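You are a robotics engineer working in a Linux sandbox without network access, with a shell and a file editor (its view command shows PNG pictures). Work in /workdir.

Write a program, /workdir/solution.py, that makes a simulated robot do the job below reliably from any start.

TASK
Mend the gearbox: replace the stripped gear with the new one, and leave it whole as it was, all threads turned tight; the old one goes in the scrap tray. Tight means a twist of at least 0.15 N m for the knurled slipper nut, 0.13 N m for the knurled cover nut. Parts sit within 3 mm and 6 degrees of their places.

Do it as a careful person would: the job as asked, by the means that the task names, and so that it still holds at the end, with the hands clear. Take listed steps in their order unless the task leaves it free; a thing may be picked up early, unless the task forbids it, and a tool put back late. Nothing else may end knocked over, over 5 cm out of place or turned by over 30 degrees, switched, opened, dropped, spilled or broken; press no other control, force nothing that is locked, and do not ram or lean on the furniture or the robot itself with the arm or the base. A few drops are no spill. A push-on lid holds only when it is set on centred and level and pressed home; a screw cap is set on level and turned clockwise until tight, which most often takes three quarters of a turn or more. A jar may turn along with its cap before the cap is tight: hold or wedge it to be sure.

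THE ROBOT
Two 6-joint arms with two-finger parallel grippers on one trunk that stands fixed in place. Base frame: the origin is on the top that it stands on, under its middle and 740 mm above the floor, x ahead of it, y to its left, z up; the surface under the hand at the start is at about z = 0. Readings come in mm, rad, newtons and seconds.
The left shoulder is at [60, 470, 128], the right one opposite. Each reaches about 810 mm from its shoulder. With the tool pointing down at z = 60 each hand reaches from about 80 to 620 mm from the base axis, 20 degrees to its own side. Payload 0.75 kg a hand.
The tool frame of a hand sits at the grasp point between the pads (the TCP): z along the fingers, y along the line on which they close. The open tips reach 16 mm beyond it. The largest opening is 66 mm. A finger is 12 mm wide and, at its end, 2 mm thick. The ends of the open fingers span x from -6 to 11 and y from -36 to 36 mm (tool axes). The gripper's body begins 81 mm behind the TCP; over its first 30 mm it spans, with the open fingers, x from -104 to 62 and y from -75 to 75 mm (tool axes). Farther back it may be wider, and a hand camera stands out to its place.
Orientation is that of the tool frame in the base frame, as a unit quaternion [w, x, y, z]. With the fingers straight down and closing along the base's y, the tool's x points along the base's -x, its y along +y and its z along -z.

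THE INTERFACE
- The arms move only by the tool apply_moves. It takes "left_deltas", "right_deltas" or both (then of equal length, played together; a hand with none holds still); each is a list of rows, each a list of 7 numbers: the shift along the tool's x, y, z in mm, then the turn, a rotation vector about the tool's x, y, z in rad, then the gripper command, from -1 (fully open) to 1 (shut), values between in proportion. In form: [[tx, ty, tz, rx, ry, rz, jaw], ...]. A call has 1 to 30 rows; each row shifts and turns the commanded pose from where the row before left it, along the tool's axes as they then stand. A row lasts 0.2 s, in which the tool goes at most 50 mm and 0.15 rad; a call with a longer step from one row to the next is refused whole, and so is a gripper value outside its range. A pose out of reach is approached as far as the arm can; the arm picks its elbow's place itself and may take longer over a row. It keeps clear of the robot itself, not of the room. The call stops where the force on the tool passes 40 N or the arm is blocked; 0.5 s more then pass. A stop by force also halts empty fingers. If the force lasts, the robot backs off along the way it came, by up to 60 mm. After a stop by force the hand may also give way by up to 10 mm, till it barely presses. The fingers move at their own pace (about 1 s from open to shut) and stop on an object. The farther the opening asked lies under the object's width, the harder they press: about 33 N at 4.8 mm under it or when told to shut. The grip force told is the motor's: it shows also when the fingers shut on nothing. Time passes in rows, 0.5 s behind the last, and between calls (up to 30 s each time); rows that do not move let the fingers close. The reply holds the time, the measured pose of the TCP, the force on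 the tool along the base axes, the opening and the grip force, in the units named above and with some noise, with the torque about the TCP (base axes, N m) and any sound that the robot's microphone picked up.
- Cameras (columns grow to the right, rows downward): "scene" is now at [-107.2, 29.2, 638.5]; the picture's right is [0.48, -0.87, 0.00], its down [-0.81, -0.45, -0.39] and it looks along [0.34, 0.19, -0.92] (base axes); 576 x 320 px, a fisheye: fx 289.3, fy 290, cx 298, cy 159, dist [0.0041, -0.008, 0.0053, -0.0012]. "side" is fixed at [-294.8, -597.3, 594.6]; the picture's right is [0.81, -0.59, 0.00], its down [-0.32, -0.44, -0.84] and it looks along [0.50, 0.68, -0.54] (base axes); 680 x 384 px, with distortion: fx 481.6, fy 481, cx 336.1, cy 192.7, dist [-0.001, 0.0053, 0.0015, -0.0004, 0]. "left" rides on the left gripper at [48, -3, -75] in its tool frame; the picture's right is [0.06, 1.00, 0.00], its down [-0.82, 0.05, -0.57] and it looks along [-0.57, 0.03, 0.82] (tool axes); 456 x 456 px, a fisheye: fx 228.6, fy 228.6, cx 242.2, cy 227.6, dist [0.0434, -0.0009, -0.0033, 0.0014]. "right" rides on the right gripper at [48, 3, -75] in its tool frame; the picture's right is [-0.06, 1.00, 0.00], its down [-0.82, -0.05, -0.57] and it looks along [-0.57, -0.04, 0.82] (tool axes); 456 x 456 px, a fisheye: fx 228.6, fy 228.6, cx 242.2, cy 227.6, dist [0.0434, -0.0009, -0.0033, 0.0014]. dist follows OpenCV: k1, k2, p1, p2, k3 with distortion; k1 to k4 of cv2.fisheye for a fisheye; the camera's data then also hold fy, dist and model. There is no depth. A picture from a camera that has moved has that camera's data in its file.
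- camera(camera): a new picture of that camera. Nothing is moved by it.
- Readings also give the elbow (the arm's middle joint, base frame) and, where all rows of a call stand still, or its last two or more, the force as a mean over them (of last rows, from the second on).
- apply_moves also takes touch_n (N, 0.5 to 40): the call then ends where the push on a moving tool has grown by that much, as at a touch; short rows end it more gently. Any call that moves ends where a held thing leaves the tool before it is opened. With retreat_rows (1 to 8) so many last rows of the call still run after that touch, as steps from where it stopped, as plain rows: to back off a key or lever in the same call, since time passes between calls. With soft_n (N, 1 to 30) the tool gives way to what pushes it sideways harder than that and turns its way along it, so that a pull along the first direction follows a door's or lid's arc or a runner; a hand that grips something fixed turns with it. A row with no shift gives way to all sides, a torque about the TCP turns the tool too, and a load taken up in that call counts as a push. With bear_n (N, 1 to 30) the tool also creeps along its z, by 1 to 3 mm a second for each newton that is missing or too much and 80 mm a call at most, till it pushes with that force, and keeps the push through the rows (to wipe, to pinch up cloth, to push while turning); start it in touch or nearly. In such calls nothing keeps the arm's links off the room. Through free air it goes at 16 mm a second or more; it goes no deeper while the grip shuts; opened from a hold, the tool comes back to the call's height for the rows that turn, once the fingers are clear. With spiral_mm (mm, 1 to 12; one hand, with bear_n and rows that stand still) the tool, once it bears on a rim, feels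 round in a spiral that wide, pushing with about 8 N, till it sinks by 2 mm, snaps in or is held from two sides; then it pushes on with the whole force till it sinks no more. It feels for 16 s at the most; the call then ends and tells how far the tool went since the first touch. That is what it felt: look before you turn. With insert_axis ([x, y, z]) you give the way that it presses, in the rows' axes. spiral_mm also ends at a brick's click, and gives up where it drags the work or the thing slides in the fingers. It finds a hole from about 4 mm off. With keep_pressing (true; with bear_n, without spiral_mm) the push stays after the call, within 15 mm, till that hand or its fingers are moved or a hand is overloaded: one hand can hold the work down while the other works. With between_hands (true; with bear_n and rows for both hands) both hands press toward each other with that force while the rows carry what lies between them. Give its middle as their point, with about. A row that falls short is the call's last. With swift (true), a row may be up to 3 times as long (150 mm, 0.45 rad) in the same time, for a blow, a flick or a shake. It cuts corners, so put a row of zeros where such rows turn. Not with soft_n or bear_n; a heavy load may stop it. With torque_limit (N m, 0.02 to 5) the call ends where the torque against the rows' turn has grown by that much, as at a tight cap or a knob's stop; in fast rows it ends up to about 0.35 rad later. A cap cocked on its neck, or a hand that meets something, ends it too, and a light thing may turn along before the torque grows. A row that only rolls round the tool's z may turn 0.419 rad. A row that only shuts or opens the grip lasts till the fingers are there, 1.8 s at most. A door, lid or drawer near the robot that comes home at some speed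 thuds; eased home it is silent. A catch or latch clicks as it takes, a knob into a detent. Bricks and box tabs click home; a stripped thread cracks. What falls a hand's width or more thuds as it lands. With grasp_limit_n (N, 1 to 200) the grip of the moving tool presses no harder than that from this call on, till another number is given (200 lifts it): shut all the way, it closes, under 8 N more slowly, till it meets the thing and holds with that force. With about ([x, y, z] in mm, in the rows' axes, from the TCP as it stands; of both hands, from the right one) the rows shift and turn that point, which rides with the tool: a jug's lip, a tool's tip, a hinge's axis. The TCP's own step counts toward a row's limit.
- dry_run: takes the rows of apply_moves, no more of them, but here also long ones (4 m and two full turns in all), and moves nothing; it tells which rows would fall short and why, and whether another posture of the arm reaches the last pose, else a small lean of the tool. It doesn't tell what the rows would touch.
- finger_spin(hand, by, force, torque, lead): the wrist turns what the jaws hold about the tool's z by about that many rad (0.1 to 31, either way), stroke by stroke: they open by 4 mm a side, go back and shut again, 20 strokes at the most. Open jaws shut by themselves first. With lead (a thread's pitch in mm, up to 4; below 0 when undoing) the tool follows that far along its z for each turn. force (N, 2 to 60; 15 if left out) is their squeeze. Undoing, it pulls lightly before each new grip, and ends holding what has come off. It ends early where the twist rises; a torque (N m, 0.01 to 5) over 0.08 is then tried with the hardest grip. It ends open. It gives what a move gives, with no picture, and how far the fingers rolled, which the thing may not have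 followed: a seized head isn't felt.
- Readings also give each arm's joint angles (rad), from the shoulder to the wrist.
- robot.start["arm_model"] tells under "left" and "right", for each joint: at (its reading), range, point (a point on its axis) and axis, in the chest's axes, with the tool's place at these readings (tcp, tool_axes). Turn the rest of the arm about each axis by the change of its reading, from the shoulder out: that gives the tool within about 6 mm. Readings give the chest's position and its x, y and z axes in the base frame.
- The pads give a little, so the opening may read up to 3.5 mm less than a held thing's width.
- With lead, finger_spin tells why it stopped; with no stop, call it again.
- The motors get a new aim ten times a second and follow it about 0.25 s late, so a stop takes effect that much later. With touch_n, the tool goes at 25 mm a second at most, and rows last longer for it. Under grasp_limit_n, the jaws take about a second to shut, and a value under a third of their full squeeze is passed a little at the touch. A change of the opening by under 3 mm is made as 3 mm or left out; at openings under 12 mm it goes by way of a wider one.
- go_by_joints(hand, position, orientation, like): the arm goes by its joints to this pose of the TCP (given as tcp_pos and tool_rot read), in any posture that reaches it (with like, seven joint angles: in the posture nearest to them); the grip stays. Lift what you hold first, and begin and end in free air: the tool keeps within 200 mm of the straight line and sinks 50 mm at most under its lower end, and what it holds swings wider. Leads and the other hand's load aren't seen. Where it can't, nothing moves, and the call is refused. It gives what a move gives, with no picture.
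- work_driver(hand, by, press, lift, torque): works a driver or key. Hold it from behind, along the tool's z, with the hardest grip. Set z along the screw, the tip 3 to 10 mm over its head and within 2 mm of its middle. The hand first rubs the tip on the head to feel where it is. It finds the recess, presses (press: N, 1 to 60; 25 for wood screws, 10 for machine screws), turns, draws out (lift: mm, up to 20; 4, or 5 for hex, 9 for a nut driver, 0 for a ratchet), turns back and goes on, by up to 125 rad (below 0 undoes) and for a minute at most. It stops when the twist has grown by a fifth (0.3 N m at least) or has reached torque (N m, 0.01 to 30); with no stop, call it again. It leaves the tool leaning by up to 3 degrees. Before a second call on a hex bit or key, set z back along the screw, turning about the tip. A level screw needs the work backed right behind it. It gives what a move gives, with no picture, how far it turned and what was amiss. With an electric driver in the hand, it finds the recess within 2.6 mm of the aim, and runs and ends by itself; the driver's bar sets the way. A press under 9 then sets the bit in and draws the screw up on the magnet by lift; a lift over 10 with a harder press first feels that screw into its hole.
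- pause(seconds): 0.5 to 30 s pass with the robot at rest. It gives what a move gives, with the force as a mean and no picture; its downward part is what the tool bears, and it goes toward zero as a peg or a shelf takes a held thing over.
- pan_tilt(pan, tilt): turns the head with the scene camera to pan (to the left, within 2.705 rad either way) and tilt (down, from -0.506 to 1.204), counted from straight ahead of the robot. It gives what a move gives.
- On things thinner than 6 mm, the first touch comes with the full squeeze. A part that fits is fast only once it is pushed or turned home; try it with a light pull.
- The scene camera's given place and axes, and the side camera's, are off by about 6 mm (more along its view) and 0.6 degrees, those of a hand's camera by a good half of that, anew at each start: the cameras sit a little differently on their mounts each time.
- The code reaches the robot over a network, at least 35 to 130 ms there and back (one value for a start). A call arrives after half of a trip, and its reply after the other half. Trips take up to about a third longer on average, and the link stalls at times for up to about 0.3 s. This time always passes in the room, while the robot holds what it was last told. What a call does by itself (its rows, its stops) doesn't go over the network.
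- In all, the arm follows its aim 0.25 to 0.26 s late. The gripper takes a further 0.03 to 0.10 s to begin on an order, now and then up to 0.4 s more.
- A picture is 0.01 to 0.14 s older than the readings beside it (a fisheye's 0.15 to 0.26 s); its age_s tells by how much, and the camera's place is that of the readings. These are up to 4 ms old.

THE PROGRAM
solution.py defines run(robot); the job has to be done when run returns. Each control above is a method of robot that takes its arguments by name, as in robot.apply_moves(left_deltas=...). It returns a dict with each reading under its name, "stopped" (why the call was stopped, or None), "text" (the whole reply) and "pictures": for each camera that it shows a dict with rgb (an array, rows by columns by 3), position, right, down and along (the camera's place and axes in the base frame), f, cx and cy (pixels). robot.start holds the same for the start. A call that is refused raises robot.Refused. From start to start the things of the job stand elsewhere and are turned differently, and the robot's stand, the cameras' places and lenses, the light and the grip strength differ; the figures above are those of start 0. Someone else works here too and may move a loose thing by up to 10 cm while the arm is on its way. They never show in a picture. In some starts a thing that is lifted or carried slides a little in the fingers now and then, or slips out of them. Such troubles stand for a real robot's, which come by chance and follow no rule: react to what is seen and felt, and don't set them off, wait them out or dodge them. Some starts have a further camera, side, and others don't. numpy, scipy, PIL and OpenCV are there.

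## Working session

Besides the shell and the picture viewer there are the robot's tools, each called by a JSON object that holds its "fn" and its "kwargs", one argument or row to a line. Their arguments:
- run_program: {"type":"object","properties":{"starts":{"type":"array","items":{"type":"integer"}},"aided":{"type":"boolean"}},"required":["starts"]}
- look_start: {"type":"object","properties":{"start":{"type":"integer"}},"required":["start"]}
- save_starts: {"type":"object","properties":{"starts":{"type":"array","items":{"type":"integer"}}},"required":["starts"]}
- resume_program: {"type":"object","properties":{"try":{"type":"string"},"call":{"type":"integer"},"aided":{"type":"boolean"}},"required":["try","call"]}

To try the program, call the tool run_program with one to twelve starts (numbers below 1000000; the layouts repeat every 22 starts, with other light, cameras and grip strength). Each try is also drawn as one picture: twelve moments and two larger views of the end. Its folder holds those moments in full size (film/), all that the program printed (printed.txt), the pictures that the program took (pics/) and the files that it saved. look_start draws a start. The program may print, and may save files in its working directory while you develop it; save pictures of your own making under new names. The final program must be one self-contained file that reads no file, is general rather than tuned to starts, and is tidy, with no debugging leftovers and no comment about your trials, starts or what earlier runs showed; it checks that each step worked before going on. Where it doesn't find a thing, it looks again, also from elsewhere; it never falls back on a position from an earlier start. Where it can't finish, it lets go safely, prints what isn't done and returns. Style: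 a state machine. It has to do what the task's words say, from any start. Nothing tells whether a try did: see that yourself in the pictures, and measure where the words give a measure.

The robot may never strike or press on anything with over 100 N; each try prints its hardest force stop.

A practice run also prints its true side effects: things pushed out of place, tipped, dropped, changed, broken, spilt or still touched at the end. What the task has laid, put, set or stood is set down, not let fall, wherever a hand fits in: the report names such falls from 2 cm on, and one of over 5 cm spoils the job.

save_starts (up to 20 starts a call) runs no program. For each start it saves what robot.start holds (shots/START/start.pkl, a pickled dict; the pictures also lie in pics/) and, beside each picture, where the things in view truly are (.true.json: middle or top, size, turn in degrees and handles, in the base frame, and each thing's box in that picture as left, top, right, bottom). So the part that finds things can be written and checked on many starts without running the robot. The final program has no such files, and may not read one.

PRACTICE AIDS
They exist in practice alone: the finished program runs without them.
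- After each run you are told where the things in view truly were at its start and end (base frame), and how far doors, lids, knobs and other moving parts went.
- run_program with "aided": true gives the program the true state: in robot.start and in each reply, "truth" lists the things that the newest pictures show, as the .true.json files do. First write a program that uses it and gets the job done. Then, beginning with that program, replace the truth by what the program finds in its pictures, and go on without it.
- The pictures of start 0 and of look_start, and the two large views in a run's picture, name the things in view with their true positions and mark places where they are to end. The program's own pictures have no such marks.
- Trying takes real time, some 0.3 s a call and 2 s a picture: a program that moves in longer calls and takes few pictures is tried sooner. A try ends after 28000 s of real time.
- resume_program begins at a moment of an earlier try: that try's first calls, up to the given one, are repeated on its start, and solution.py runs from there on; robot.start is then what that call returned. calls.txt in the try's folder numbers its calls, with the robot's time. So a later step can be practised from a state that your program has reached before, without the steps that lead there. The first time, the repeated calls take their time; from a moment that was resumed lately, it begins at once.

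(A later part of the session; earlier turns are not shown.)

```bash
cd /workdir/dev; sed -n 1,330p src/70_job.py
```

```text
# ---------------------------------------------------------------- the job

HEAD_POSES = [(0, 1.1), (0.45, 1.1), (-0.45, 1.1), (0, 0.85)]
SIDE_VIEWS = [(150, 0.6, 0), (110, -0.9, 0)]        # height, yaw toward the arm's own side, lean
GEARBOX_VIEWS = [(200, -1.2, 0), (175, 0, 0.25), (175, 1.2, 0), (175, 2.3, 0), (168, 0.5, -0.25), (168, -0.6, 0)]
WORK_HEIGHT = 100.0     # the gearbox is fitted about a point this high, where its place matters
RUNNING_GRIP = 20
FIRM_TWIST = 0.25
MOST_FAILURES, MOST_STEPS = 4, 200


class Job:
    """The state machine. Each state is a method that gives the name of the next."""

    def __init__(self, robot):
        self.robot = robot
        self.arms = [Arm(robot, side) for side in ('left', 'right')]
        self.parts = make_parts()
        self.old_gear, self.new_gear = self.parts[-2:]
        self.new_gear.where = 'lost'
        self.bench = Bench(self.arms, self.parts)
        self.scene_bias = None      # what the scene camera's places are off by
        self.arm = self.part = self.goal = self.trouble = None
        self.failures = Counter()

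    def run(self, state='survey'):
        for _ in range(MOST_STEPS):
            if state is None:
                return
            try:
                state = getattr(self, state)()
            except (Trouble, self.robot.Refused) as trouble:
                step = state.replace('_', ' '), self.part and self.part.name
                print(f'{step[0]} ({step[1] or "all"}): {trouble}')
                self.trouble = trouble
                self.failures[step] += 1
                state = 'give_up' if self.failures[step] > MOST_FAILURES else 'recover'
        self.give_up()

    # -- moving about

    def use(self, arm):
        """Work with this arm; the other gets out of its way."""
        if self.arm not in (None, arm):
            self.travel(self.arm.rest)
        self.arm = arm
        return arm

    def held_part(self):
        return next((part for part in self.parts if part.where == 'held'), None)

    def travel(self, target):
        part = self.held_part()
        height = TRAVEL_HEIGHT if part is None else max(TRAVEL_HEIGHT, part.clear + part.pinch[0] + 3)
        self.arm.follow(self.bench.route(self.arm, target, height, part))

    def rise(self, by):
        """Straight up and slowly, from where the hand may be touching something."""
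        self.arm.move(self.arm.at_height(self.arm.pose.p[2] + by), step=5, free=False)

    # -- looking

    def in_the_way(self, but=None):
        """What may hide a thing from the hand's camera."""
        things = self.bench.mounted(but) + [(FITTINGS, self.bench.places['gearbox'])] + self.bench.tall()
        part = self.held_part()
        return things + ([(part.model, self.arm.pose * part.held)] if part not in (None, but) else [])

    def overview(self):
        """The large things as the scene camera sees them, from the first head pose that shows them all."""
        models = {**THINGS, 'gearbox': self.bench.gearbox_model()}
        for pan, tilt in HEAD_POSES:
            self.robot.pan_tilt(pan=pan, tilt=tilt)
            time.sleep(0.3)
            try:
                return find_things(Shot(self.robot.camera(camera='scene')['pictures']['scene']), models)
            except Trouble as trouble:
                self.trouble = trouble
        raise self.trouble

    def sight_gearbox(self, shot, part=None):
        """Note where the gearbox stands, by its case and by the part on it that is to be gripped."""
        box = self.bench.places['gearbox']
        on_it = placed(part.model, part.x, part.seat + part.rise) if part and not part.askew else []
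        guesses = turns(Pose.upright(*box.p[:2], WORK_HEIGHT, box.yaw), 8, 2)
        fit = locate(shot, placed(CASE + on_it, 0, -WORK_HEIGHT), guesses, 20,
                     [4, 4, 0.3, 0.3 * DEG, 0.3 * DEG, 2 * DEG], self.in_the_way(on_it and part))
        if fit.share < 0.4 or fit.good < 15:
            raise Moved('the gearbox is not where it was')
        self.bench.places['gearbox'] = Pose.upright(*(fit.pose.p - UP * WORK_HEIGHT), fit.pose.yaw)

    def sight_tray(self, shot):
        fit = locate(shot, TRAY, turns(self.bench.places['tray'], 6, 2), 20,
                     [5, 5, 1, 0.3 * DEG, 0.3 * DEG, 3 * DEG], self.in_the_way())
        if fit.share < 0.5 or fit.good < 15:
            raise Moved('the tray is not where it was')
        self.bench.places['tray'] = Pose.upright(*fit.pose.p[:2], 0, fit.pose.yaw)

    def match_loose(self, shot, part, guess, shift):
        """The fit of a part that stands within the shift of a pose, or None."""
        others = self.in_the_way() + [(CASE, self.bench.places['gearbox'])]
        spread = [4, 4, part.radius ** 2 / 1000, 0.002, 0.002, 0.002 if part.round else 0.06]
        fit = locate(shot, part.model, turns(guess, 0 if part.round else 9, 3), shift, spread, others)
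        return fit if part.shows_in(fit, 0.55) else None

    def sight_loose(self, part, shift):
        fit = self.match_loose(self.arm.look(), part, part.pose, shift)
        if fit is None:
            part.where = 'lost'
            raise Trouble('it is not where it was')
        part.pose = Pose.upright(*fit.pose.p[:2], part.pose.p[2], fit.pose.yaw)

    def sight_held(self, shot, part):
        """Note how the part sits in the fingers now. One that has tipped or slid down is askew."""
        self.check_grip(part)
        hand = self.arm.pose
        guesses, spread = [hand * part.held], [2, 2, 0.1, 0.02, 0.02, 0.002]
        if not part.round:
            guesses = [turned for slid, swing in product((0, 4), angles(15, 2.5))
                       for turned in turns(hand * Pose((0, 0, slid), rot((0, swing, 0))) * part.held, 6, 2)]
            spread = [2, 2, 1.5, 0.04, 0.04, 0.04]
        fit = locate(shot, part.model, guesses, 4, spread)
        if fit.share < 0.45:
            part.askew = True
            return
        seen = hand.inv() * part.levelled(fit.pose)
        if part.round and self.goal == 'gearbox' and (seen.p - part.held.p)[0] > 0.8:
            self.failures['slide', part.name] += 1
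            part.askew |= self.failures['slide', part.name] < 3
        part.held, part.askew = seen, part.askew or fit.pose.tilt > 5 * DEG

    def seen_rise(self, shot, part):
        """How far over its seat the part shows on the gearbox, or None if it doesn't."""
        others, spread = self.in_the_way(part), [0.7, 0.7, 2, 0.01, 0.01, 0.01]
        fits = [Fit(shot, part.model, self.bench.mount(part, part.seat + rise), spread, others, (3, 2, 2))
                for rise in (0, 3, 6, 10)]
        fit = max(fits, key=lambda fit: fit.good - fit.count / 2)
        return fit.pose.p[2] - self.bench.mount(part, part.seat).p[2] if part.shows_in(fit, 0.55) else None

    # -- gripping

    def check_grip(self, part):
        if abs(self.arm.gap - part.width) > 3.5:
            raise Trouble(f'the fingers are {self.arm.gap:.0f} mm apart on it')

    def grasp(self, part, target, force=FULL_GRIP):
        """Lower the open fingers round the part and shut them; round a flat one they go down till they touch.

        Gives how much higher than expected the part was felt.
        """
        arm, felt = self.arm, 0.0
        lies_flat = part.where == 'loose' and part.pose.p[2] < self.bench.support(part.pose.p)[1] + 5
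        by_feel = part.pinch[0] <= part.ledge and (part.ledge or lies_flat)
        if by_feel:
            target = target.shifted(UP * (part.ledge - part.pinch[0] + 3))
        arm.move(target, step=5)
        arm.centre(target, 0.9, 6)
        if by_feel:
            self.feel_down()
            felt = arm.pose.p[2] - target.p[2] + 3
        arm.shut(force)
        self.check_grip(part)
        return felt

    def feel_down(self):
        """Lower the hand until it, or what it holds, rests on something."""
        for _ in range(4):
            if self.arm.press(5) < (4 if self.arm.borne > 8 else 1.2):
                return

    def take_hold(self, part, at, target):
        """Grasp the part that stands at a pose, and note how it sits in the fingers."""
        felt = self.grasp(part, target)
        part.held, part.where = self.arm.pose.inv() * at.shifted(UP * felt), 'held'

    def on_mount(self, part, grip, turn=0.0):
        """The fingertips' pose on the mounted part."""
        return part.grasp(self.bench.mount(part), self.bench.places['gearbox'].yaw + grip.yaw + turn, grip.lean)

    def approach(self, part, grip, turn=0.0):
        """Bring the open fingers just over the mounted part, by sight."""
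        arm = self.use(grip.arm)
        arm.open(part.opening)
        self.travel(self.on_mount(part, grip, turn).shifted(UP * (part.clear - part.seat - part.rise)))
        self.sight_gearbox(arm.look(), part)
        arm.move(self.on_mount(part, grip, turn).shifted(UP * 12), step=8)
        self.sight_gearbox(arm.look(), part)

    def lift_off(self, part):
        """Draw the held part up until it is clear of the gearbox."""
        self.rise(part.clear - self.foot(part))
        if self.foot(part) < part.clear - 7:
            part.where = 'mounted'
            raise Trouble('it is held fast')
        self.sight_held(self.arm.look(), part)

    def foot(self, part):
        """The height of the held part's foot over the table."""
        return (self.arm.pose * part.held).p[2] - self.bench.places['gearbox'].p[2]

    def comes_off(self, part):
        """Pull lightly at the nut in the fingers: does it follow, and go on following?"""
        free = self.arm.press(-7) < -1.5 and self.arm.press(-7) < -2.8
        self.check_grip(part)
        return free

    def turn_nut(self, part, angle, step=0.27, **options):
        """Turn the gripped nut, following its thread. Gives the angle made."""
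        lead = part.thread.pitch / (2 * np.pi)
        rise = np.clip(part.rise + lead * angle, 0, part.free_rise) - np.clip(part.rise, 0, part.free_rise)
        made = self.arm.turn(angle, self.bench.mount(part).p, step, rise, **options)
        part.rise = np.clip(part.rise + lead * made, 0, part.free_rise)
        return made

    def grip_anew(self, part, grip, turn, force):
        """Let go of the nut, turn the hand to the start of the next stroke and grip again."""
        arm = self.arm
        arm.open(part.opening)
        arm.turn(arm.turn_to(self.on_mount(part, grip, turn)), self.bench.mount(part).p, 0.38, free=True)
        self.sight_gearbox(arm.look(), part)
        self.grasp(part, self.on_mount(part, grip, turn), force)

    def pass_gate(self, part, gate):
        """Try the held part at the gate's offsets until it sinks through."""
        arm, grip = self.arm, part.grip
        for x, y, twist in gate.offsets:
            box = self.bench.places['gearbox']
            if gate.loose:
                above = self.bench.mount(part, gate.z + 3) * Pose.upright(x, y, 0, twist)
                target = part.carried(above, box.yaw + grip.yaw)
                arm.move(target, step=4)
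                arm.centre(target, 0.6, 6)
            else:
                self.slide(part, gate.z + 3)
                arm.turn(twist, self.bench.mount(part).p, 0.02)
            through = self.push_down(part, gate.z - gate.sink)
            self.check_grip(part)
            if through:
                return
            self.rise(gate.z + 4 - self.foot(part))
        part.askew = True
        raise Trouble('it does not go on')

    def push_down(self, part, z):
        """Press the held part down softly till it stops, or is well under a height. Tells whether it got under."""
        lowest = np.inf
        for presses in range(5):
            made = self.arm.press(min(7, self.foot(part) - part.seat - part.rise + 3))
            lowest = min(lowest, self.foot(part))
            if presses and made < 1 or lowest < z - 3:
                break
        return lowest < z

    def slide(self, part, z):
        """Lower the held part along the shaft in stages, so that a snag is noticed early."""
        for _ in range(6):
            before = self.foot(part)
            by = min(14, before - z)
            if by < 2:
                return
            self.arm.move(self.arm.pose.shifted(-UP * by), step=4, free=False)
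            if by > 6 and before - self.foot(part) < by / 3:
                part.askew = True
                raise Trouble('it sticks on the shaft')

    # -- the states

    def survey(self):
        """Find the large things, and calibrate each arm and its camera against them."""
        bench = self.bench
        for arm in self.arms:
            arm.move(arm.at_height(290), arm.at_height(290, Pose([arm.pose.p[0], *arm.rest.p[1:]], arm.rest.R)),
                     arm.rest)
        self.arm = None
        rough = self.overview()
        bench.places = dict(rough)
        survey = Survey(self.arms, {name: rough[name] for name in THINGS}, THINGS)
        for arm in self.arms:
            self.use(arm)
            fingers = []
            for gap in (30, WIDEST):
                arm.open(gap)
                fingers.append((arm.look(), arm.gap))
            arm.mount = fit_fingers(fingers, arm.mount)
            own = max(('board', 'tray'), key=lambda name: arm.sign * rough[name].p[1])
            seen = 0
            for name, views in ((own, SIDE_VIEWS), ('gearbox', GEARBOX_VIEWS)):
                for z, yaw, lean in views:
                    self.travel(bench.viewpoint(arm, bench.places[name].p, z, arm.sign * yaw, lean))
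                    seen += survey.add(arm, arm.look())
                    bench.places.update(survey.places)
            if seen < 5:
                raise Trouble(f'the {arm.side} camera shows too little')
        survey.refine()
        if survey.refine() > 0.6:
            raise Trouble('the views do not agree')
        self.scene_bias = np.mean([survey.places[name].p - rough[name].p for name in THINGS], 0)
        bench.places.update(survey.places, leaflet=rough['leaflet'].shifted(self.scene_bias))
        self.new_gear.pose = bench.places['board'].shifted(UP * BOARD_TOP)
        return 'decide'

    def look_round(self):
        """See with the scene camera where the large things stand now."""
        self.travel(self.arm.rest)
        for name, pose in self.overview().items():
            pose, known = pose.shifted(self.scene_bias), self.bench.places[name]
            if length(pose.p - known.p) > 10 or abs(np.sin(pose.yaw - known.yaw)) > 0.1:
                self.bench.places[name] = pose
        return 'decide'

    def decide(self):
        """Choose the part that is next, where it has to go, and the step that brings it on."""
        old = self.old_gear
        missing = [part for part in self.parts[::-1] if part is not old
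                   and (part.where != 'mounted' or part.askew or part.thread and not part.tight)]
        if old.where == 'mounted':
            part = self.held_part() or next(part for part in self.parts if part.where == 'mounted')
            self.goal = 'tray' if part is old else 'table'
        elif old.where != 'loose' or not self.bench.in_tray(old.pose):
            part, self.goal = old, 'tray'
        elif missing:
            part, self.goal = missing[0], 'gearbox'
        else:
            self.part = None
            return 'inspect'
        lost = [part for part in self.parts if part.where == 'lost']
        self.part = part = lost[0] if lost and part.where != 'held' else part
        if part.where == 'lost':
```

```bash
cd /workdir/dev; sed -n 331,600p src/70_job.py; cat harness.py inject.py x3.py
```

```text
            return 'find'
        if part.where == 'loose':
            return 'pick_up'
        if part.where == 'held':
            return 'put_on' if self.goal == 'gearbox' and not (part.onward or part.askew) else 'set_down'
        if self.goal == 'gearbox' and not part.askew:
            return 'screw_on'
        return 'unscrew' if part.thread else 'take_off'

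    def unscrew(self):
        part = self.part
        part.grip, part.onward = self.bench.plan(part, 'table', self.arm)
        part.tight, grip = False, part.grip
        self.approach(part, grip, -grip.span)
        self.grasp(part, self.on_mount(part, grip, -grip.span))
        turned = self.turn_nut(part, grip.span)
        while part.rise < part.free_rise or not self.comes_off(part):
            if turned > 2 * np.pi * (part.thread.turns + 3):
                raise Trouble('it does not come off')
            self.grip_anew(part, grip, -grip.span, FULL_GRIP if turned < 3 else RUNNING_GRIP)
            turned += self.turn_nut(part, grip.span)
        self.arm.shut()
        part.held, part.where = part.grasp(Pose(), 0, grip.lean).inv(), 'held'
        self.lift_off(part)
        return 'decide'

    def take_off(self):
        part = self.part
        part.grip, part.onward = self.bench.plan(part, 'tray' if self.goal == 'tray' else 'table', self.arm)
        self.approach(part, part.grip)
        self.take_hold(part, self.bench.mount(part), self.on_mount(part, part.grip))
        self.lift_off(part)
        return 'decide'

    def set_down(self):
        """Lay the held part in the tray or on a free spot of the table."""
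        part, arm, bench, grip = self.part, self.arm, self.bench, self.part.grip
        scrap = self.goal == 'tray' and not part.onward
        spot = bench.in_the_tray() if scrap else bench.free_spot(part, [grip, part.onward or grip])
        yaw = spot and bench.table_yaw(part, spot, grip)
        if yaw is None:
            part.onward = None if part.onward else grip
            raise Trouble('there is no room for it')
        self.travel(part.carried(spot.shifted(UP * (130 if scrap else 25)), yaw))
        shot = arm.look()
        self.sight_held(shot, part)
        if scrap:
            self.sight_tray(shot)
            spot = bench.in_the_tray()
            arm.move(part.carried(spot.shifted(UP * 45), yaw))
        jutting = max(0, -part.held.inv().p[2])     # of the fingertips, below its foot
        arm.move(part.carried(spot.shifted(UP * (jutting + (11 if part.askew else 6))), yaw), step=6)
        self.feel_down()
        at = arm.pose * part.held
        if at.p[2] > spot.p[2] + jutting + 7 and not part.askew:
            bench.shunned.append(spot)
            raise Trouble('something lies under it')
        arm.open(part.opening)
        part.where, part.pose, part.askew = 'loose', Pose.upright(*at.p[:2], spot.p[2], at.yaw), False
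        self.rise(28)
        self.sight_loose(part, 9)
        return 'decide'

    def find(self):
        """Look for a lost part on the gearbox and round the place where it was last, from several sides."""
        part, bench, last = self.part, self.bench, self.part.pose.p
        arms = sorted(self.arms, key=lambda arm: length(last - arm.shoulder))
        for arm, yaw in product(arms, (0, 1.6, -1.6)):
            self.use(arm).open(WIDEST)
            back = rot(UP * (arm.bearing(last) + yaw))[:, 0] * 45
            try:
                self.travel(bench.viewpoint(arm, last - back, 150, yaw))
            except Trouble:
                continue
            shot = arm.look()
            if length((last - bench.mount(part).p)[:2]) < 40:
                self.sight_gearbox(shot)
                rise = self.seen_rise(shot, part)
                if rise is not None:
                    part.where, part.askew = 'mounted', rise > 2 and not part.thread
                    part.rise = part.free_rise if part.thread else rise * part.askew
                    return 'decide'
            fits = [self.match_loose(shot, part, guess, 3) for guess in self.candidates(shot, part, last)]
            fits = [fit for fit in fits if fit and fit.share > 0.62 and not bench.taken(fit.pose.p)]
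            if fits:
                pose = max(fits, key=lambda fit: fit.good).pose
                part.where, part.askew = 'loose', False
                part.pose = Pose.upright(*pose.p, pose.yaw)
                return 'decide'
        raise Moved('it is nowhere to be seen')

    def candidates(self, shot, part, near):
        """Poses round a point at which the picture has edges like the part's."""
        guesses = [Pose.upright(x, y, self.bench.support((x, y))[1])
                   for x, y in near[:2] + np.mgrid[-120:121:40, -120:121:40].reshape(2, -1).T]
        if not part.round:
            guesses = [turned for guess in guesses for turned in turns(guess, 180, 10)]
        found = search(shot, part.model, guesses, 20, 2.5, self.in_the_way(), count=10)
        return [part.pose] + [Pose([*pose.p[:2], self.bench.support(pose.p)[1]], pose.R) for pose in found]

    def pick_up(self):
        part = self.part
        part.grip, part.onward = self.bench.plan(part, self.goal, self.arm)
        arm, lean = self.use(part.grip.arm), part.grip.lean
        yaw = self.bench.table_yaw(part, part.pose, part.grip)

        def target():
            return part.grasp(part.pose, yaw if part.round else part.pose.yaw + part.grip.yaw, lean)
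        arm.open(part.opening)
        self.travel(target().shifted(UP * 45))
        self.sight_loose(part, 12)
        arm.move(target().shifted(UP * 14), step=7)
        self.sight_loose(part, 3)
        self.take_hold(part, part.pose, target())
        self.rise(22)
        self.sight_held(arm.look(), part)
        return 'decide'

    def put_on(self):
        part, arm, bench, grip = self.part, self.arm, self.bench, self.part.grip

        def above(z):
            return part.carried(bench.mount(part, z), bench.places['gearbox'].yaw + grip.yaw)
        part.rise = part.free_rise
        self.travel(above(part.clear))
        for z in (None, part.gates[0].z + 9):
            if z:
                arm.move(above(z), step=5)
            shot = arm.look()
            self.sight_held(shot, part)
            self.sight_gearbox(shot)
            if part.askew:
                raise Trouble('it sits askew in the fingers')
        for gate in part.gates:
            self.pass_gate(part, gate)
        if part.thread:
            self.turn_nut(part, -grip.span)
        else:
            self.slide(part, part.seat + 3)
            if not self.push_down(part, part.seat + 3):
                part.askew = True
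                raise Trouble('it does not go down to its seat')
        part.where = 'mounted'
        if part.thread:
            return 'screw_on'
        arm.open(part.opening)
        self.rise(part.pinch[1] + 10)
        shot = arm.look()
        self.sight_gearbox(shot)
        self.check_seated(shot, part)
        return 'decide'

    def check_seated(self, shot, part):
        rise = self.seen_rise(shot, part)
        if rise is not None and rise > (3.5 if part.thread else 7.5):
            part.askew, part.rise = True, rise
            raise Trouble(f'it sits {rise:.0f} mm too high')

    def screw_on(self):
        """Run the nut down with a light grip, and tighten it with the full one."""
        part = self.part
        if self.arm.jaw < 1:
            part.grip = self.bench.plan(part, 'table', self.arm)[0]
            self.approach(part, part.grip)
        grip, arm, turned = part.grip, self.arm, 0.0
        while not part.tight:
            if turned > 2 * np.pi * (part.thread.turns + 3):
                part.askew = True
                raise Trouble('it does not get tight')
            self.grip_anew(part, grip, 0, RUNNING_GRIP)
            turned -= self.turn_nut(part, -grip.span, torque_limit=0.08)
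            if arm.stalled or turned > 2 * np.pi * (part.thread.turns + 0.5):
                part.tight = self.tighten(part)
                turned += 1
        arm.open(part.opening)
        part.rise = 0.0
        self.rise(20)
        shot = arm.look()
        self.sight_gearbox(shot)
        self.check_seated(shot, part)
        return 'decide'

    def tighten(self, part):
        """Turn the nut on in short strokes till it is firm or the fingers slip round it. Tells whether it is tight."""
        best, loaded = 0.0, 0
        for _ in range(3):
            self.grip_anew(part, part.grip, 0, FULL_GRIP)
            twists = [0.0, 0.0]
            for twist in self.arm.wring(0.65, self.bench.mount(part).p):
                twists.append(twist)
                best = max(best, np.mean(twists[-3:]))
                loaded += best > 0.1
                if best > FIRM_TWIST:
                    return True
                if self.arm.gap < part.width - 2:
                    break
            if not 0 < loaded < 20:
                break
        return loaded >= 20 and best > part.thread.tight

    def inspect(self):
        """See that the old gear still lies in the tray."""
        self.part, bench = self.old_gear, self.bench
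        arm = self.use(min(self.arms, key=lambda arm: length(self.part.pose.p - arm.shoulder)))
        arm.open(WIDEST)
        self.travel(bench.viewpoint(arm, self.part.pose.p, 90))
        self.sight_tray(arm.look())
        self.sight_loose(self.part, 12)
        return 'finish' if bench.in_tray(self.part.pose) else 'decide'

    def finish(self):
        self.travel(self.arm.rest)
        print('The gear is replaced, both nuts are tight and the old gear lies in the scrap tray.')

    def recover(self):
        """Get the hand clear after a failed step, and note whether it still has its part."""
        arm, part = self.arm, self.held_part()
        if self.scene_bias is None:
            return 'survey'
        if part:
            arm.shut()
            if abs(arm.gap - part.width) > 3.5:
                part.where, part.pose = 'lost', arm.pose * part.held
        if self.held_part():
            self.rise(max(0, part.clear - self.foot(part)))
        else:
            arm.open(self.part.opening if self.part else WIDEST)
            self.rise(max(0, TRAVEL_HEIGHT - arm.pose.p[2]))
        return 'look_round' if isinstance(self.trouble, Moved) else 'decide'

    def give_up(self):
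        """Lay down what is held, take the hands away and tell what is left."""
        steps = [self.recover, lambda: self.held_part() and self.set_down(), lambda: self.travel(self.arm.rest)]
        self.part, self.goal = self.held_part() or self.part, 'table'
        for step in steps if self.scene_bias is not None else []:
            try:
                step()
            except (Trouble, self.robot.Refused) as trouble:
                print(trouble)
        old = self.old_gear
        if old.where != 'loose' or not self.bench.in_tray(old.pose):
            print('Not done: the stripped gear is not in the scrap tray.')
        for part in self.parts:
            if part is not old and (part.where != 'mounted' or part.askew or part.thread and not part.tight):
                print(f'Not done: the {part.name} is not {"tight" if part.thread else "in place"}.')


def run(robot):
    Job(robot).run()


# ---- development harness
import glob, sys, traceback
TN = {'cover nut': 'knurled cover nut', 'cover': 'clutch cover', 'slipper nut': 'knurled slipper nut', 'collar': 'spring collar', 'spring': 'slipper spring'}
H = type('H', (), dict(fits=[], tag='', job=None, f=None, notes=[]))
def L(*a):
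    print(f'{H.robot.n:4d}', *a, file=H.f, flush=True)
def now(): return next(r['time'] for _, _, r in H.robot.log[::-1] if 'time' in r)
def r1(v): return '[' + ' '.join(f'{x:.1f}' for x in np.ravel(v)) + ']'
def tru(name):
    t = H.robot.truth.get(TN.get(name, name))
    return f"T{[round(v) for v in t['centre'][:2]]} y{t['yaw']:.0f} t{t.get('tilt')} z{t.get('foot_top_z')}" if t else ''
def wrapm(cls, name, after, before=None):
    old = getattr(cls, name)
    def new(s, *a, **k):
        tag, H.tag = H.tag, name; n0 = len(H.fits); b = before(s, *a, **k) if before else None
        try: r = old(s, *a, **k)
        except Exception as e:
            L('    !', name, e, [(f['good'], f['count']) for f in H.fits[n0:]][:8]); raise
        finally: H.tag = tag
        try: after(s, r, b, H.fits[n0:], *a, **k)
        except Exception as e: L('    LOGERR', name, repr(e))
        return r
    setattr(cls, name, new)
_Fit = Fit.__init__
def _fit(s, shot, model, guess, spread, others=(), reaches=(6, 4, 2.5, 2)):
    _Fit(s, shot, model, guess, spread, others, reaches)
    if hasattr(shot, 'n'): H.fits.append(dict(n=shot.n, side=shot.side, gap=shot.gap, mount=shot.mount, q=shot.q, tag=H.tag, camera=shot.camera, model=model, guess=guess, spread=spread, others=others, reaches=reaches, pose=s.pose, good=s.good, count=s.count, part=H.job.part and H.job.part.name, truth=dict(H.robot.truth)))
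Fit.__init__ = _fit
def _look(a, shot, b, fits):
    shot.n, shot.side, shot.gap, shot.mount, shot.q = H.robot.n, a.side, a.gap, a.mount, a.q.copy()
wrapm(Arm, 'look', _look)
gc = lambda fits: ' '.join(f"{f['good']}/{f['count']}" for f in fits)
D6 = np.array([1, 1, 1, 57.3, 57.3, 57.3])
wrapm(Job, 'sight_gearbox', lambda s, r, b, f, *a: L('    box', gc(f), r1((b.step_to(s.bench.places['gearbox']) * D6)[[0, 1, 5]]), f"z{s.bench.places['gearbox'].p[2]:.1f}", tru('gearbox case')[:18]), lambda s, *a: s.bench.places['gearbox'])
wrapm(Job, 'sight_tray', lambda s, r, b, f, *a: L('    tray', gc(f), r1((b.step_to(s.bench.places['tray']) * D6)[[0, 1, 5]])), lambda s, *a: s.bench.places['tray'])
wrapm(Job, 'sight_loose', lambda s, r, b, f, p, sh: L('    loose', gc(f), r1((b.step_to(p.pose) * D6)[[0, 1, 5]]), r1(p.pose.p), tru(p.name)), lambda s, p, sh: p.pose)
wrapm(Job, 'sight_held', lambda s, r, b, f, sh, p: L('    held', gc(f), r1(b.step_to(p.held)[:3]), r1(p.held.p), f"tilt {max(f, key=lambda f: f['good'])['pose'].tilt / DEG:.1f} gap {s.arm.gap} foot {s.foot(p):.1f}", 'ASKEW' * bool(p.askew), tru(p.name)), lambda s, sh, p: p.held)
wrapm(Job, 'seen_rise', lambda s, r, b, f, sh, p: L('    rise', gc(f), r if r is None else round(r, 1), tru(p.name)))
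wrapm(Job, 'turn_nut', lambda s, r, b, f, p, a, *x, **k: L(f'    turn {r:.2f} rise {p.rise:.2f} twist {s.arm.twist:.2f} gap {s.arm.gap} grip {s.arm.reply[s.arm.side + "_finger_force"]}', s.arm.reply[s.arm.side + '_force'], 'stall' * bool(s.arm.stalled)))
wrapm(Job, 'grasp', lambda s, r, b, f, p, t, *a: L('    grasp felt', round(r, 1), 'miss', r1((t.step_to(s.arm.pose) * D6)), 'gap', s.arm.gap, s.arm.reply[s.arm.side + '_finger_force']))
_wring = Arm.wring
def _w(a, *x):
    out = []
    try:
        for t in _wring(a, *x): out.append(t); yield t
    finally:
        L('    wring', np.round(out, 2), 'gap', a.gap); H.best = max([H.best] + list(np.convolve([0, 0] + out, np.ones(3) / 3, 'valid')))
Arm.wring = _w; H.best = 0
def _tg(s, r, b, f, p):
    L('    tighten', r, round(H.best, 3), tru(p.name), tru('gearbox case')); H.notes.append(f'{p.name[:3]} {H.best:.2f}'); H.best = 0
wrapm(Job, 'tighten', _tg)
def _press(a, r, b, f, d):
    p = H.job.held_part(); x = ''
    if p: x = f'foot {H.job.foot(p):.1f} off ' + r1((a.pose * p.held).p[:2] - H.job.bench.mount(p).p[:2])
    L(f'    press {d:.1f} -> {r:.1f}', x, a.reply[a.side + '_force'])
wrapm(Arm, 'press', _press)
def _tint(s, r, b, f, ch, t):
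    if H.job.ck[0] == 'find' and not r: return
    e = s.edges; seen = e.shot.colour((e.found - e.normals * (3 + e.slack[:, None]))[s.backed & (e.channels == ch)]); t = np.array(t)
    L('      tint', seen, round(off_tint(seen, t), 3))
wrapm(Fit, 'has_tint', _tint)
wrapm(Survey, 'add', lambda s, r, b, f, a, sh: L('    view', a.side, gc(f), r1(a.offset / DEG)))
wrapm(Survey, 'refine', lambda s, r, b, f: L('    refine', round(r, 2), [r1(a.offset / DEG) for a in s.arms]))
def _state(name):
    old = getattr(Job, name)
    def new(s):
        if name != 'decide':
            p = s.part; L(f'== {name}', p and p.name, f't={now():.0f}')
            if not H.depth:
                s.ck = (name, H.robot.n); os.makedirs('ck', exist_ok=True)
                for a in s.arms: a.reply = {k: v for k, v in a.reply.items() if k != 'pictures'}
                tr_, s.trouble = s.trouble, (Moved('x') if isinstance(s.trouble, Moved) else None)
                dump(s, f'ck/{H.robot.n:04d}_{name}.pkl'); s.trouble = tr_
        H.depth += 1
        try: return old(s)
        except Trouble as e: L('  TROUBLE', e); raise
        finally:
            H.depth -= 1; p = s.part
            if name in ('unscrew', 'take_off', 'pick_up') and p.grip: L('    grip', p.grip.arm.side, r1([p.grip.yaw / DEG, p.grip.lean / DEG, p.grip.span]), 'onward', bool(p.onward))
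            if name == 'survey' and H.robot.truth:
                for k, n, dx in (('gearbox', 'gearbox case', 3), ('board', 'ribbed board', 0), ('tray', 'scrap tray', 0), ('leaflet', 'leaflet', 0)):
                    if n in H.robot.truth and k in s.bench.places: L('   ', k, r1((tpose(H.robot.truth[n], dx).step_to(s.bench.places[k]) * D6)[[0, 1, 5]]))
            if name != 'decide':
                dump(H.fits, 'fits.pkl')
                if name in STOP_AFTER or (name, p and p.name) in STOP_AFTER: raise SystemExit
    setattr(Job, name, new)
STOP_AFTER = ()
for _n in 'survey look_round decide unscrew take_off set_down find pick_up put_on screw_on inspect finish recover give_up'.split(): _state(_n)
def run(robot):
    H.robot = robot = Proxy(robot); H.f = open('log.txt', 'w'); H.depth = 0; state = 'survey'; t0 = time.process_time()
    if robot.start['time'] > 0:
        H.job = job = undump(RESUME, robot); state, robot.n = job.ck
        for a in job.arms: a.read(robot.start)
        fresh = {p.name: p for p in make_parts()}
        for p in job.parts:
            for k in ('model', 'width', 'pinch', 'ledge', 'face', 'seat', 'tint', 'gates', 'thread'): setattr(p, k, getattr(fresh[p.name], k))
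    else: H.job = job = Job(robot)
    try: job.run(state)
    except SystemExit: pass
    except Exception: print(traceback.format_exc()[-120:]); L(traceback.format_exc())
    pickle.dump(robot.log[1:], open('calls.pkl', 'wb'))
    print('END', robot.n, 'calls', round(now()), 's, cpu', round(time.process_time() - t0), H.notes)


# ---- development: emulated slips
import random
DROP = dict(p=1.0, left=99, states=('set_down',))
def _travel(s, target):
    part, arm = s.held_part(), s.arm
    if not hasattr(H, 'rng'): H.rng = random.Random(str(H.robot.start['left_tcp_pos']))
    if part is None or s.ck[0] not in DROP['states'] or DROP['left'] <= 0 or getattr(part, 'drops', 0) >= DROP.get('each', 1) or H.rng.random() > DROP['p']: return _travel0(s, target)
    follow = arm.follow
    def cut(path, free=True, **o):
        k = H.rng.randrange(max(1, len(path) - 1)); H.slip = (k, 1 - 2 * (arm.gap + 8) / WIDEST); at = arm.pose_at(path[min(k, len(path) - 1)]) * part.held
        del arm.follow; follow(path[:k + 2]); H.slip = None; part.drops = getattr(part, 'drops', 0) + 1; DROP['left'] -= 1
        over = [n for n, m in (('box', (CASE[1:] + FITTINGS, s.bench.places['gearbox'])), *((n, (SLABS[n], s.bench.places[n])) for n in SLABS), *((p.name, (p.model, p.pose)) for p in s.parts if p.where == 'loose')) if min(clearance(np.array([[*at.p[:2], z]]), [m]) for z in (2, 30, 62)) < part.radius + 12]
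        arm.open(part.opening); L('  DROP', part.name, f'row {k}/{len(path)} at', r1(at.p), over, tru(part.name)); H.dropped = (at, over)
        raise Trouble('the held thing left the tool')
    arm.follow = cut
    try: _travel0(s, target)
    finally: arm.__dict__.pop('follow', None)
_travel0 = Job.travel; Job.travel = _travel; H.slip = None
_ga = Proxy.__getattr__
def _getattr(s, name):
    call = _ga(s, name)
    def new(**k):
        if name == 'apply_moves' and H.slip:
            for key in k:
                if key.endswith('deltas'): k[key] = [r[:6] + [float(np.clip(H.slip[1], -1, 1))] if i >= H.slip[0] else r for i, r in enumerate(k[key])]
        return call(**k)
    return new
Proxy.__getattr__ = _getattr

H.data = []; _find0 = Job.find
def _find(s):
    part, bench = s.part, s.bench
    if not hasattr(H, 'dropped'): return _find0(s)
    last = part.pose.p; arm = s.arm; shots = []
    def views(point, yaws, z):
        for yaw in yaws:
            arm.open(WIDEST); back = rot(UP * (arm.bearing(point) + yaw))[:, 0] * 45
            with suppress(Trouble):
                s.travel(bench.viewpoint(arm, point - back, z, yaw)); sh = arm.look()
                shots.append(dict(n=sh.n, side=sh.side, gap=sh.gap, mount=sh.mount, camera=sh.camera, z=z))
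    views(last, (0, 1.6, -1.6), 160)
    t = H.robot.truth.get(TN.get(part.name, part.name)); c = np.array(t['centre'])
    if length((c - bench.places['gearbox'].p)[:2]) > 130: views(c, (0, 1.4), 70)
    t = H.robot.truth.get(TN.get(part.name, part.name)); at, over = H.dropped
    H.data.append(dict(part=part.name, last=last, at=at, over=over, shots=shots, truth=t, all=dict(H.robot.truth), places=dict(bench.places), loose={p.name: p.pose for p in s.parts if p.where == 'loose'}, mounted=[p.name for p in s.parts if p.where == 'mounted'])); dump(H.data, 'drops.pkl')
    L('  LANDED', part.name, t['centre'], 'tilt', t.get('tilt'), t.get('foot_top_z'), 'dist', round(length((c - at.p)[:2])))
    del H.dropped
    if part is s.old_gear: raise SystemExit
    if length((c - bench.mount(part).p)[:2]) < 5 and t.get('tilt') < 10:
        part.where, part.askew = 'mounted', False; part.rise = part.free_rise if part.thread else 0
    else: part.where, part.askew, part.pose = 'loose', False, Pose.upright(*c[:2], 0, t['yaw'] * DEG)
    return 'decide'
Job.find = _find; _state('find')
Job.give_up = lambda s: None

def _pu(s): raise SystemExit
Job.pick_up = _pu
```

```bash
cd /workdir/dev; cat st1.py; echo ------; cat st2.py; echo ------; cat fv.py; echo ------; cat t_centre3.py; echo -----; cat lg.sh; ls /workdir/runs | tail -45; du -sh /workdir/runs; df -h /workdir | tail -1
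```

```text
exec(open('/workdir/dev/fv.py').read().split("if __name__")[0])
from collections import defaultdict
S = defaultdict(list)
for d in sorted(glob.glob('/workdir/runs/039_*') + glob.glob('/workdir/runs/040_*')):
    run = os.path.basename(d); best = {}
    for f in load(run):
        if f['tag'] in ('sight_gearbox', 'sight_held', 'sight_loose', 'sight_tray'):
            k = (f['n'], f['tag'])
            if k not in best or f['good'] > best[k]['good']: best[k] = f
    for (n, tag), f in best.items(): S[tag, f['part'] if tag != 'sight_tray' else ''].append((f['good'] / max(f['count'], 1), f['good'], f['count'], run[1:3] + '_' + run[9:], n))
for k, v in sorted(S.items()):
    v.sort(); seen = []; out = []
    for x in v:
        if x[3] not in seen and len(seen) < 5: seen.append(x[3]); out.append(f'{x[1]}/{x[2]}@{x[3]}:{x[4]}')
    print(k[0][6:], k[1], len(v), f'med {np.median([x[0] for x in v]):.2f} p5 {np.percentile([x[0] for x in v], 5):.2f}', *out)
------
exec(open('/workdir/dev/fv.py').read().split("if __name__")[0])
from collections import defaultdict
TN = {'cover nut': 'knurled cover nut', 'cover': 'clutch cover', 'slipper nut': 'knurled slipper nut', 'collar': 'spring collar', 'spring': 'slipper spring'}
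names = ['cover nut', 'slipper nut', 'collar', 'spring', 'pressure plate', 'friction disc', 'stripped gear', 'new gear']
print(names)
for d in sorted(glob.glob('/workdir/runs/' + sys.argv[1] + '*')):
    run = os.path.basename(d); best = {}; S = defaultdict(list)
    for f in load(run):
        if f['tag'] == 'sight_held' and f['part'] != 'cover':
            if f['n'] not in best or f['good'] > best[f['n']]['good']: best[f['n']] = f
    for n, f in best.items():
        t = f['truth'].get(TN.get(f['part'], f['part']))
        if len(S[f['side'], f['part']]) >= 3: continue
        sh = shot_of(run, f); g = Pose.upright(*f['pose'].p); fit = Fit(sh, f['model'], g, [3, 3, 6, .01, .01, .002])
        S[f['side'], f['part']].append((fit.pose.p[2] - g.p[2], (t['foot_top_z'][0] + t['foot_top_z'][1]) / 2 - g.p[2] - {'cover nut': 13, 'slipper nut': 11, 'collar': 7, 'spring': 13, 'pressure plate': 11, 'friction disc': 4}.get(f['part'], 12) / 2, fit.share))
    for side in ('left', 'right'):
        print(run[1:3], run[9:].ljust(3), side[0], ' | '.join('%4.1f %4.1f %.2f' % tuple(np.median(S[side, p], 0)) if S[side, p] else ' ' * 14 for p in names))
------
"""load(run) -> fits with shots"""
exec(open('/workdir/dev/lib.py').read())
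import json, sys
Prism.rough = 0.0
from PIL import Image
_shots = {}
_pics = {}
def pics(run):
    if run not in _pics:
        c = pickle.load(open(f'/workdir/runs/{run}/calls.pkl', 'rb')); n0 = int(open(f'/workdir/runs/{run}/log.txt').read().split()[0])
        fs = sorted(glob.glob(f'/workdir/runs/{run}/pics/*.png'), key=lambda b: int(os.path.basename(b).split('_')[0]))
        ns = [n0 + i + 1 for i, (n, k, r) in enumerate(c) if n == 'camera']; _pics[run] = dict(zip(ns[::-1], fs[::-1]))
    return _pics[run]
def shot_of(run, f):
    key = (run, f['n'])
    if key not in _shots:
        base = pics(run)[f['n']]
        j = json.load(open(base[:-4] + '.json')); j['rgb'] = np.array(Image.open(base).convert('RGB'))
        s = Shot(j); s.camera = f['camera']; s.mask_hand(f['mount'], f['gap']); s.n = f['n']
        if len(_shots) > 60: _shots.clear()
        _shots[key] = s
    return _shots[key]
def load(run): return undump(f'/workdir/runs/{run}/fits.pkl')
def crop(shot, fit, size=None, out=330, label=''):
    e = fit.edges; lo, hi = e.pixels.min(0) - 14, e.pixels.max(0) + 14; c = (lo + hi) / 2; r = size or (hi - lo).max() / 2
    sc = out / (2 * r); M = np.array([[sc, 0, (r - c[0]) * sc], [0, sc, (r - c[1]) * sc]])
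    im = cv2.warpAffine(shot.rgb, M, (out, out), flags=cv2.INTER_CUBIC)
    px = shot.project(fit.pose(e.points)); ok = fit.backed
    for u, g in zip(px, ok): cv2.circle(im, tuple(((u - c + r) * sc * 16).astype(int)), 20, (0, 255, 0) if g else (255, 0, 255), -1, cv2.LINE_AA, 4)
    cv2.putText(im, f'{label} {fit.good}/{fit.count}', (3, 12), 0, .42, (255, 255, 0), 1, cv2.LINE_AA)
    return im
def grid(ims, cols=4, fn='/tmp/s.png'):
    ims = ims + [ims[0] * 0] * (-len(ims) % cols); saveim(fn, np.vstack([np.hstack(ims[i:i + cols]) for i in range(0, len(ims), cols)]))
def refit(run, f, model=None): return Fit(shot_of(run, f), model or f['model'], f['guess'], f['spread'], f['others'], f['reaches'])
if __name__ == '__main__':
    ims = []
    for a in sys.argv[1:]:
        run, ns = a.split(':'); F = load(run)
        for n in ns.split(','):
            n, _, k = n.partition('.'); f = [f for f in F if f['n'] == int(n)][int(k or 0)]
            ims.append(crop(shot_of(run, f), refit(run, f), label=f"{run[4:]} {n} {f['tag']}"))
    grid(ims)
------
src = open('t_centre.py').read(); exec(src.split("class Old")[0])
def send(s, aims, **o):
    s.calls += 1; kk = np.exp(rng.normal(0, NOISE, 6))
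    for a in aims:
        sag, band = Arm.friction(s, s.q); rest = a + s.drift - sag + s.bias; band = band * s.k * kk
        s.q = np.clip(s.q, rest - band, rest + band); s.aim = a
    s.drift = s.drift + rng.normal(0, 2e-4, 6); return True
SArm.send = send
class Old:
    def go(s, t, w): Arm.centre(s, t, w, 6)
def new(cost, otol, drop, lead=.75, tries=6, ztol=1.2):
    class New:
        def go(self, target, within):
            weight = 1 / np.array([within, within, ztol] + [otol] * 3)
            for _ in range(tries):
                at, J = self.jacobian(self.q + self.offset); miss = at.step_to(target)
                if length(miss[:2]) < within and abs(miss[2]) < ztol and length(miss[3:]) < 0.014 * max(1, otol / .014): return
                A = J * weight[:, None]; gains = np.linalg.norm(A, axis=0); slip = np.array(cost)
                for _ in range(2):
                    step = np.linalg.solve(A.T @ A + np.diag((slip * gains) ** 2), A.T @ (miss * weight))
                    slip = np.where(np.abs(step) * gains < drop, 1e3, slip)
                self.follow([self.q + step], lead=lead)
    return New
for NOISE in (.15,):
 for name, cls in (('old', Old), ('.35 .02 .4', new([.1, .35, .15, .1, .1, .1], .02, .4)), ('.35 .02 .6', new([.1, .35, .15, .1, .1, .1], .02, .6)), ('.2 .02 .5', new([.1, .2, .2, .1, .1, .1], .02, .5)), ('.3all .02 .5', new([.3] * 6, .02, .5)), ('.2all .014 .5', new([.2] * 6, .014, .5)), ('.2all .02 .5', new([.2] * 6, .02, .5)), ('.2all z1.6', new([.2] * 6, .02, .5, ztol=1.6))):
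  for w in (.9, .6):
    out = ''
    for p, lean in (((240, 70, 125), -4.5), ((200, -20, 90), 0), ((280, -250, 5), 0)):
        rng = np.random.default_rng(1); M = []
        for i in range(150):
            a = make(cls)(r, 'right'); t = Pose(p, grip_axes(a.bearing(p) + (0 if lean else rng.uniform(-2, 2)), lean * DEG)); a.calls = 0
            a.k = np.exp(rng.normal(.05, .25, 6)); a.bias = rng.normal(0, 1, 6) * np.array([.5, 3, 2, .7, .7, .5]) / 1000; a.drift = np.zeros(6)
            a.q = a.solve(t.shifted(UP * (12 if i % 2 else 2) + rng.normal(0, 1.3, 3))); a.aim = a.q.copy()
            a.move(t, step=5); a.go(t, w); m = a.pose.step_to(t); M.append([length(m[:2]), abs(m[2]), length(m[3:]) / DEG, a.calls - 1])
        M = np.array(M); out += f' | q{a.q[2]:.2f} xy {np.percentile(M[:, 0], 95):.1f} z {np.percentile(M[:, 1], 95):.1f} {M[:, 1].max():.1f} o {np.percentile(M[:, 2], 95):.1f} n {M[:, 3].mean():.1f}'
    print(f'{name:13}', w, out)
-----
#!/bin/bash
# lg.sh run from to
awk -v a=$2 -v b=$3 '$1>=a && $1<=b' /workdir/runs/$1/log.txt | grep -v -E "${4:-NOMATCH}" | tr -s ' ' | cut -c1-${W:-150}
037_start56
037_start58
037_start65
037_start67
037_start69
037_start76
037_start78
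037_start87
037_start89
038_start48
038_start49
038_start54
038_start56
038_start58
038_start65
038_start67
038_start69
038_start76
038_start78
038_start87
038_start89
039_start24
039_start28
039_start29
039_start30
039_start31
039_start35
039_start38
039_start39
039_start42
039_start44
039_start55
039_start70
040_start111
040_start113
040_start115
040_start120
040_start122
040_start124
040_start125
040_start128
040_start129
040_start35
040_start38
040_start55
5.4G	/workdir/runs
/dev/vda        252G  7.2G   74G   9% /
```

```bash
cd /workdir/dev; cat lib.py devlib.py; cat t_mock.py | head -80
```

```text
import glob
_g = globals()
for _f in sorted(glob.glob('/workdir/dev/src/*.py')) + ['/workdir/dev/devlib.py']: exec(compile(open(_f).read(), _f, 'exec'), _g)


# ---- development helpers
import pickle, os, time
np.set_printoptions(linewidth=200, suppress=True, precision=2)
class Proxy:
    def __init__(s, robot):
        s.r = robot; s.start = robot.start; s.Refused = robot.Refused; s.n = 0; s.log = [('start', {}, robot.start)]; s.truth = {}; s.note(robot.start)
    def note(s, r):
        for t in r.get('truth', []) or []:
            if 'centre' in t: s.truth[t['name']] = t
    def __getattr__(s, name):
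        def call(**k):
            r = getattr(s.r, name)(**k); s.n += 1; s.note(r)
            s.log.append((name, k, {a: b for a, b in r.items() if a != 'pictures'}))
            if r.get('stopped') or 'out of reach' in r['text'] or 'sound' in r['text']: L('  !!', s.n, name, r.get('stopped'), [l for l in r['text'].split('\n') if not l.startswith(('left', 'right', 'chest', 'head', 'time'))])
            return r
        return call
class Pk(pickle.Pickler):
    def persistent_id(s, o): return 'robot' if isinstance(o, Proxy) else None
    def reducer_override(s, o):
        if isinstance(o, type) and o.__module__ == Pose.__module__: return (eval, ('__import__("builtins").CLS["%s"]' % o.__name__,))
        return NotImplemented
def dump(o, fn):
    with open(fn, 'wb') as f: Pk(f).dump(o)
def undump(fn, robot=None):
    import builtins; builtins.CLS = globals()
    class Up(pickle.Unpickler):
        def persistent_load(s, i): return robot
    return Up(open(fn, 'rb')).load()
def overlay(shot, edges, sc=2):
    im = cv2.resize(shot.rgb, None, fx=sc, fy=sc, interpolation=cv2.INTER_CUBIC)
    for e in edges:
        for u, f, w in zip(e.pixels, e.found, e.weights):
            cv2.circle(im, tuple(((u + .5) * sc * 16 - 8).astype(int)), 17, (0, 255, 0) if w > .3 and np.linalg.norm(u - f) < .9 else (255, 0, 255), -1, cv2.LINE_AA, 4)
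    return im
def saveim(fn, im): cv2.imwrite(fn, np.ascontiguousarray(im[..., ::-1]))
def tpose(t, dx=0): 
    return Pose.upright(*t['centre'][:2], 0, t['yaw'] * DEG) * Pose((dx, 0, 0))
exec(open('lib.py').read())
import json, sys, traceback
class R:
    class Refused(Exception): pass
class MArm(Arm):
    def follow(s, path, free=True, **o):
        q0 = s.q; s.q = np.array(path[-1]); s.robot.rows += len(path) + 6; J = s.robot.job; p = J.part
        for q in path:
            c = clearance(s.pose_at(q)(hand_points(s.gap)), [(LEAFLET, s.robot.places['leaflet']), (MAST, Pose())]); s.robot.near = min(s.robot.near, c)
        if o.get('torque_limit') and p.rise < 1: return False
        return True
    def press(s, d):
        J = s.robot.job; p = J.part; z = s.pose.p[2]
        if d > 0:
            if p.where != "held": d = min(d, z - p.ledge - (p.pose if p.where == "loose" else J.bench.mount(p)).p[2]); s.q = s.track([s.pose.shifted(-UP * d)], s.q)[0]; return d
            floor = p.seat + p.rise if length((s.pose.p - J.bench.mount(p).p)[:2]) < 20 else 11.2 if p.name[0] == 'f' and length((s.pose.p - J.parts[5].pose.p)[:2]) < 9 else J.bench.support(s.pose.p)[1]
            d = min(d, J.foot(p) - floor)
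        elif p.rise < p.free_rise - .01: d = 0
        s.borne = 0
        s.q = s.track([s.pose.shifted(-UP * d)], s.q)[0]; s.robot.rows += 8; return d
    def centre(s, t, w, n): s.robot.rows += 10
    def open(s, g): s.gap = g; s.jaw = -1; s.robot.rows += 6
    def shut(s, f=0): s.gap = s.robot.job.part.width; s.jaw = 1; s.borne = 0; s.twist = .3; s.robot.rows += 6
    def wring(s, a, c): yield from [.3] * 16
    def look(s): s.robot.pics += 1
Arm = MArm
class MS:
    def __init__(s, a, p, m): s.places = p
    def add(s, a, sh): return True
    def refine(s): return 0
Survey = MS; fit_fingers = lambda a, b: b
class MJob(Job):
    def overview(s): return dict(s.robot.places)
    def sight_gearbox(s, sh, p=None): pass
    def sight_tray(s, sh): pass
    def sight_loose(s, p, sh): s.arm.look()
    def sight_held(s, sh, p): pass
    def seen_rise(s, sh, p): return 0
    def find(s): s.part.where, s.part.pose = 'loose', s.robot.new; return 'decide'
    def take_hold(s, p, at, t): Job.take_hold(s, p, at, t); s.robot.out += f' {p.grip.arm.side[0]}{p.grip.lean / DEG:.0f}/{p.grip.yaw / DEG:.0f}' + (f'[{p.grip.span:.1f}]' if p.thread else '')
    def set_down(s):
        r = Job.set_down(s); s.robot.out += f'({s.part.pose.p[0]:.0f},{s.part.pose.p[1]:.0f})'; return r
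    def finish(s): s.travel(s.arm.rest)
for i in (map(int, sys.argv[1:]) if sys.argv[1:] else range(22)):
    T = {t['name']: t for f in glob.glob(f'/workdir/shots/{i}/pics/*.true.json') for t in json.load(open(f))['things'] if 'centre' in t}
    r = R(); r.start = pickle.load(open(f'/workdir/shots/{i}/start.pkl', 'rb')); r.rows = r.pics = 0; r.near = 999; r.out = ''
    r.places = dict(gearbox=tpose(T['gearbox case'], 3), board=tpose(T['ribbed board']), tray=tpose(T['scrap tray']), leaflet=tpose(T['leaflet'])); r.new = Pose([*T['new gear']['centre'][:2], 6])
    t0 = time.time(); r.job = J = MJob(r); J.run()
    print(i, r.out, f'| {r.rows * .2:.0f}s {r.pics}pics near {r.near:.0f} cpu {time.time() - t0:.0f}', flush=True)
```

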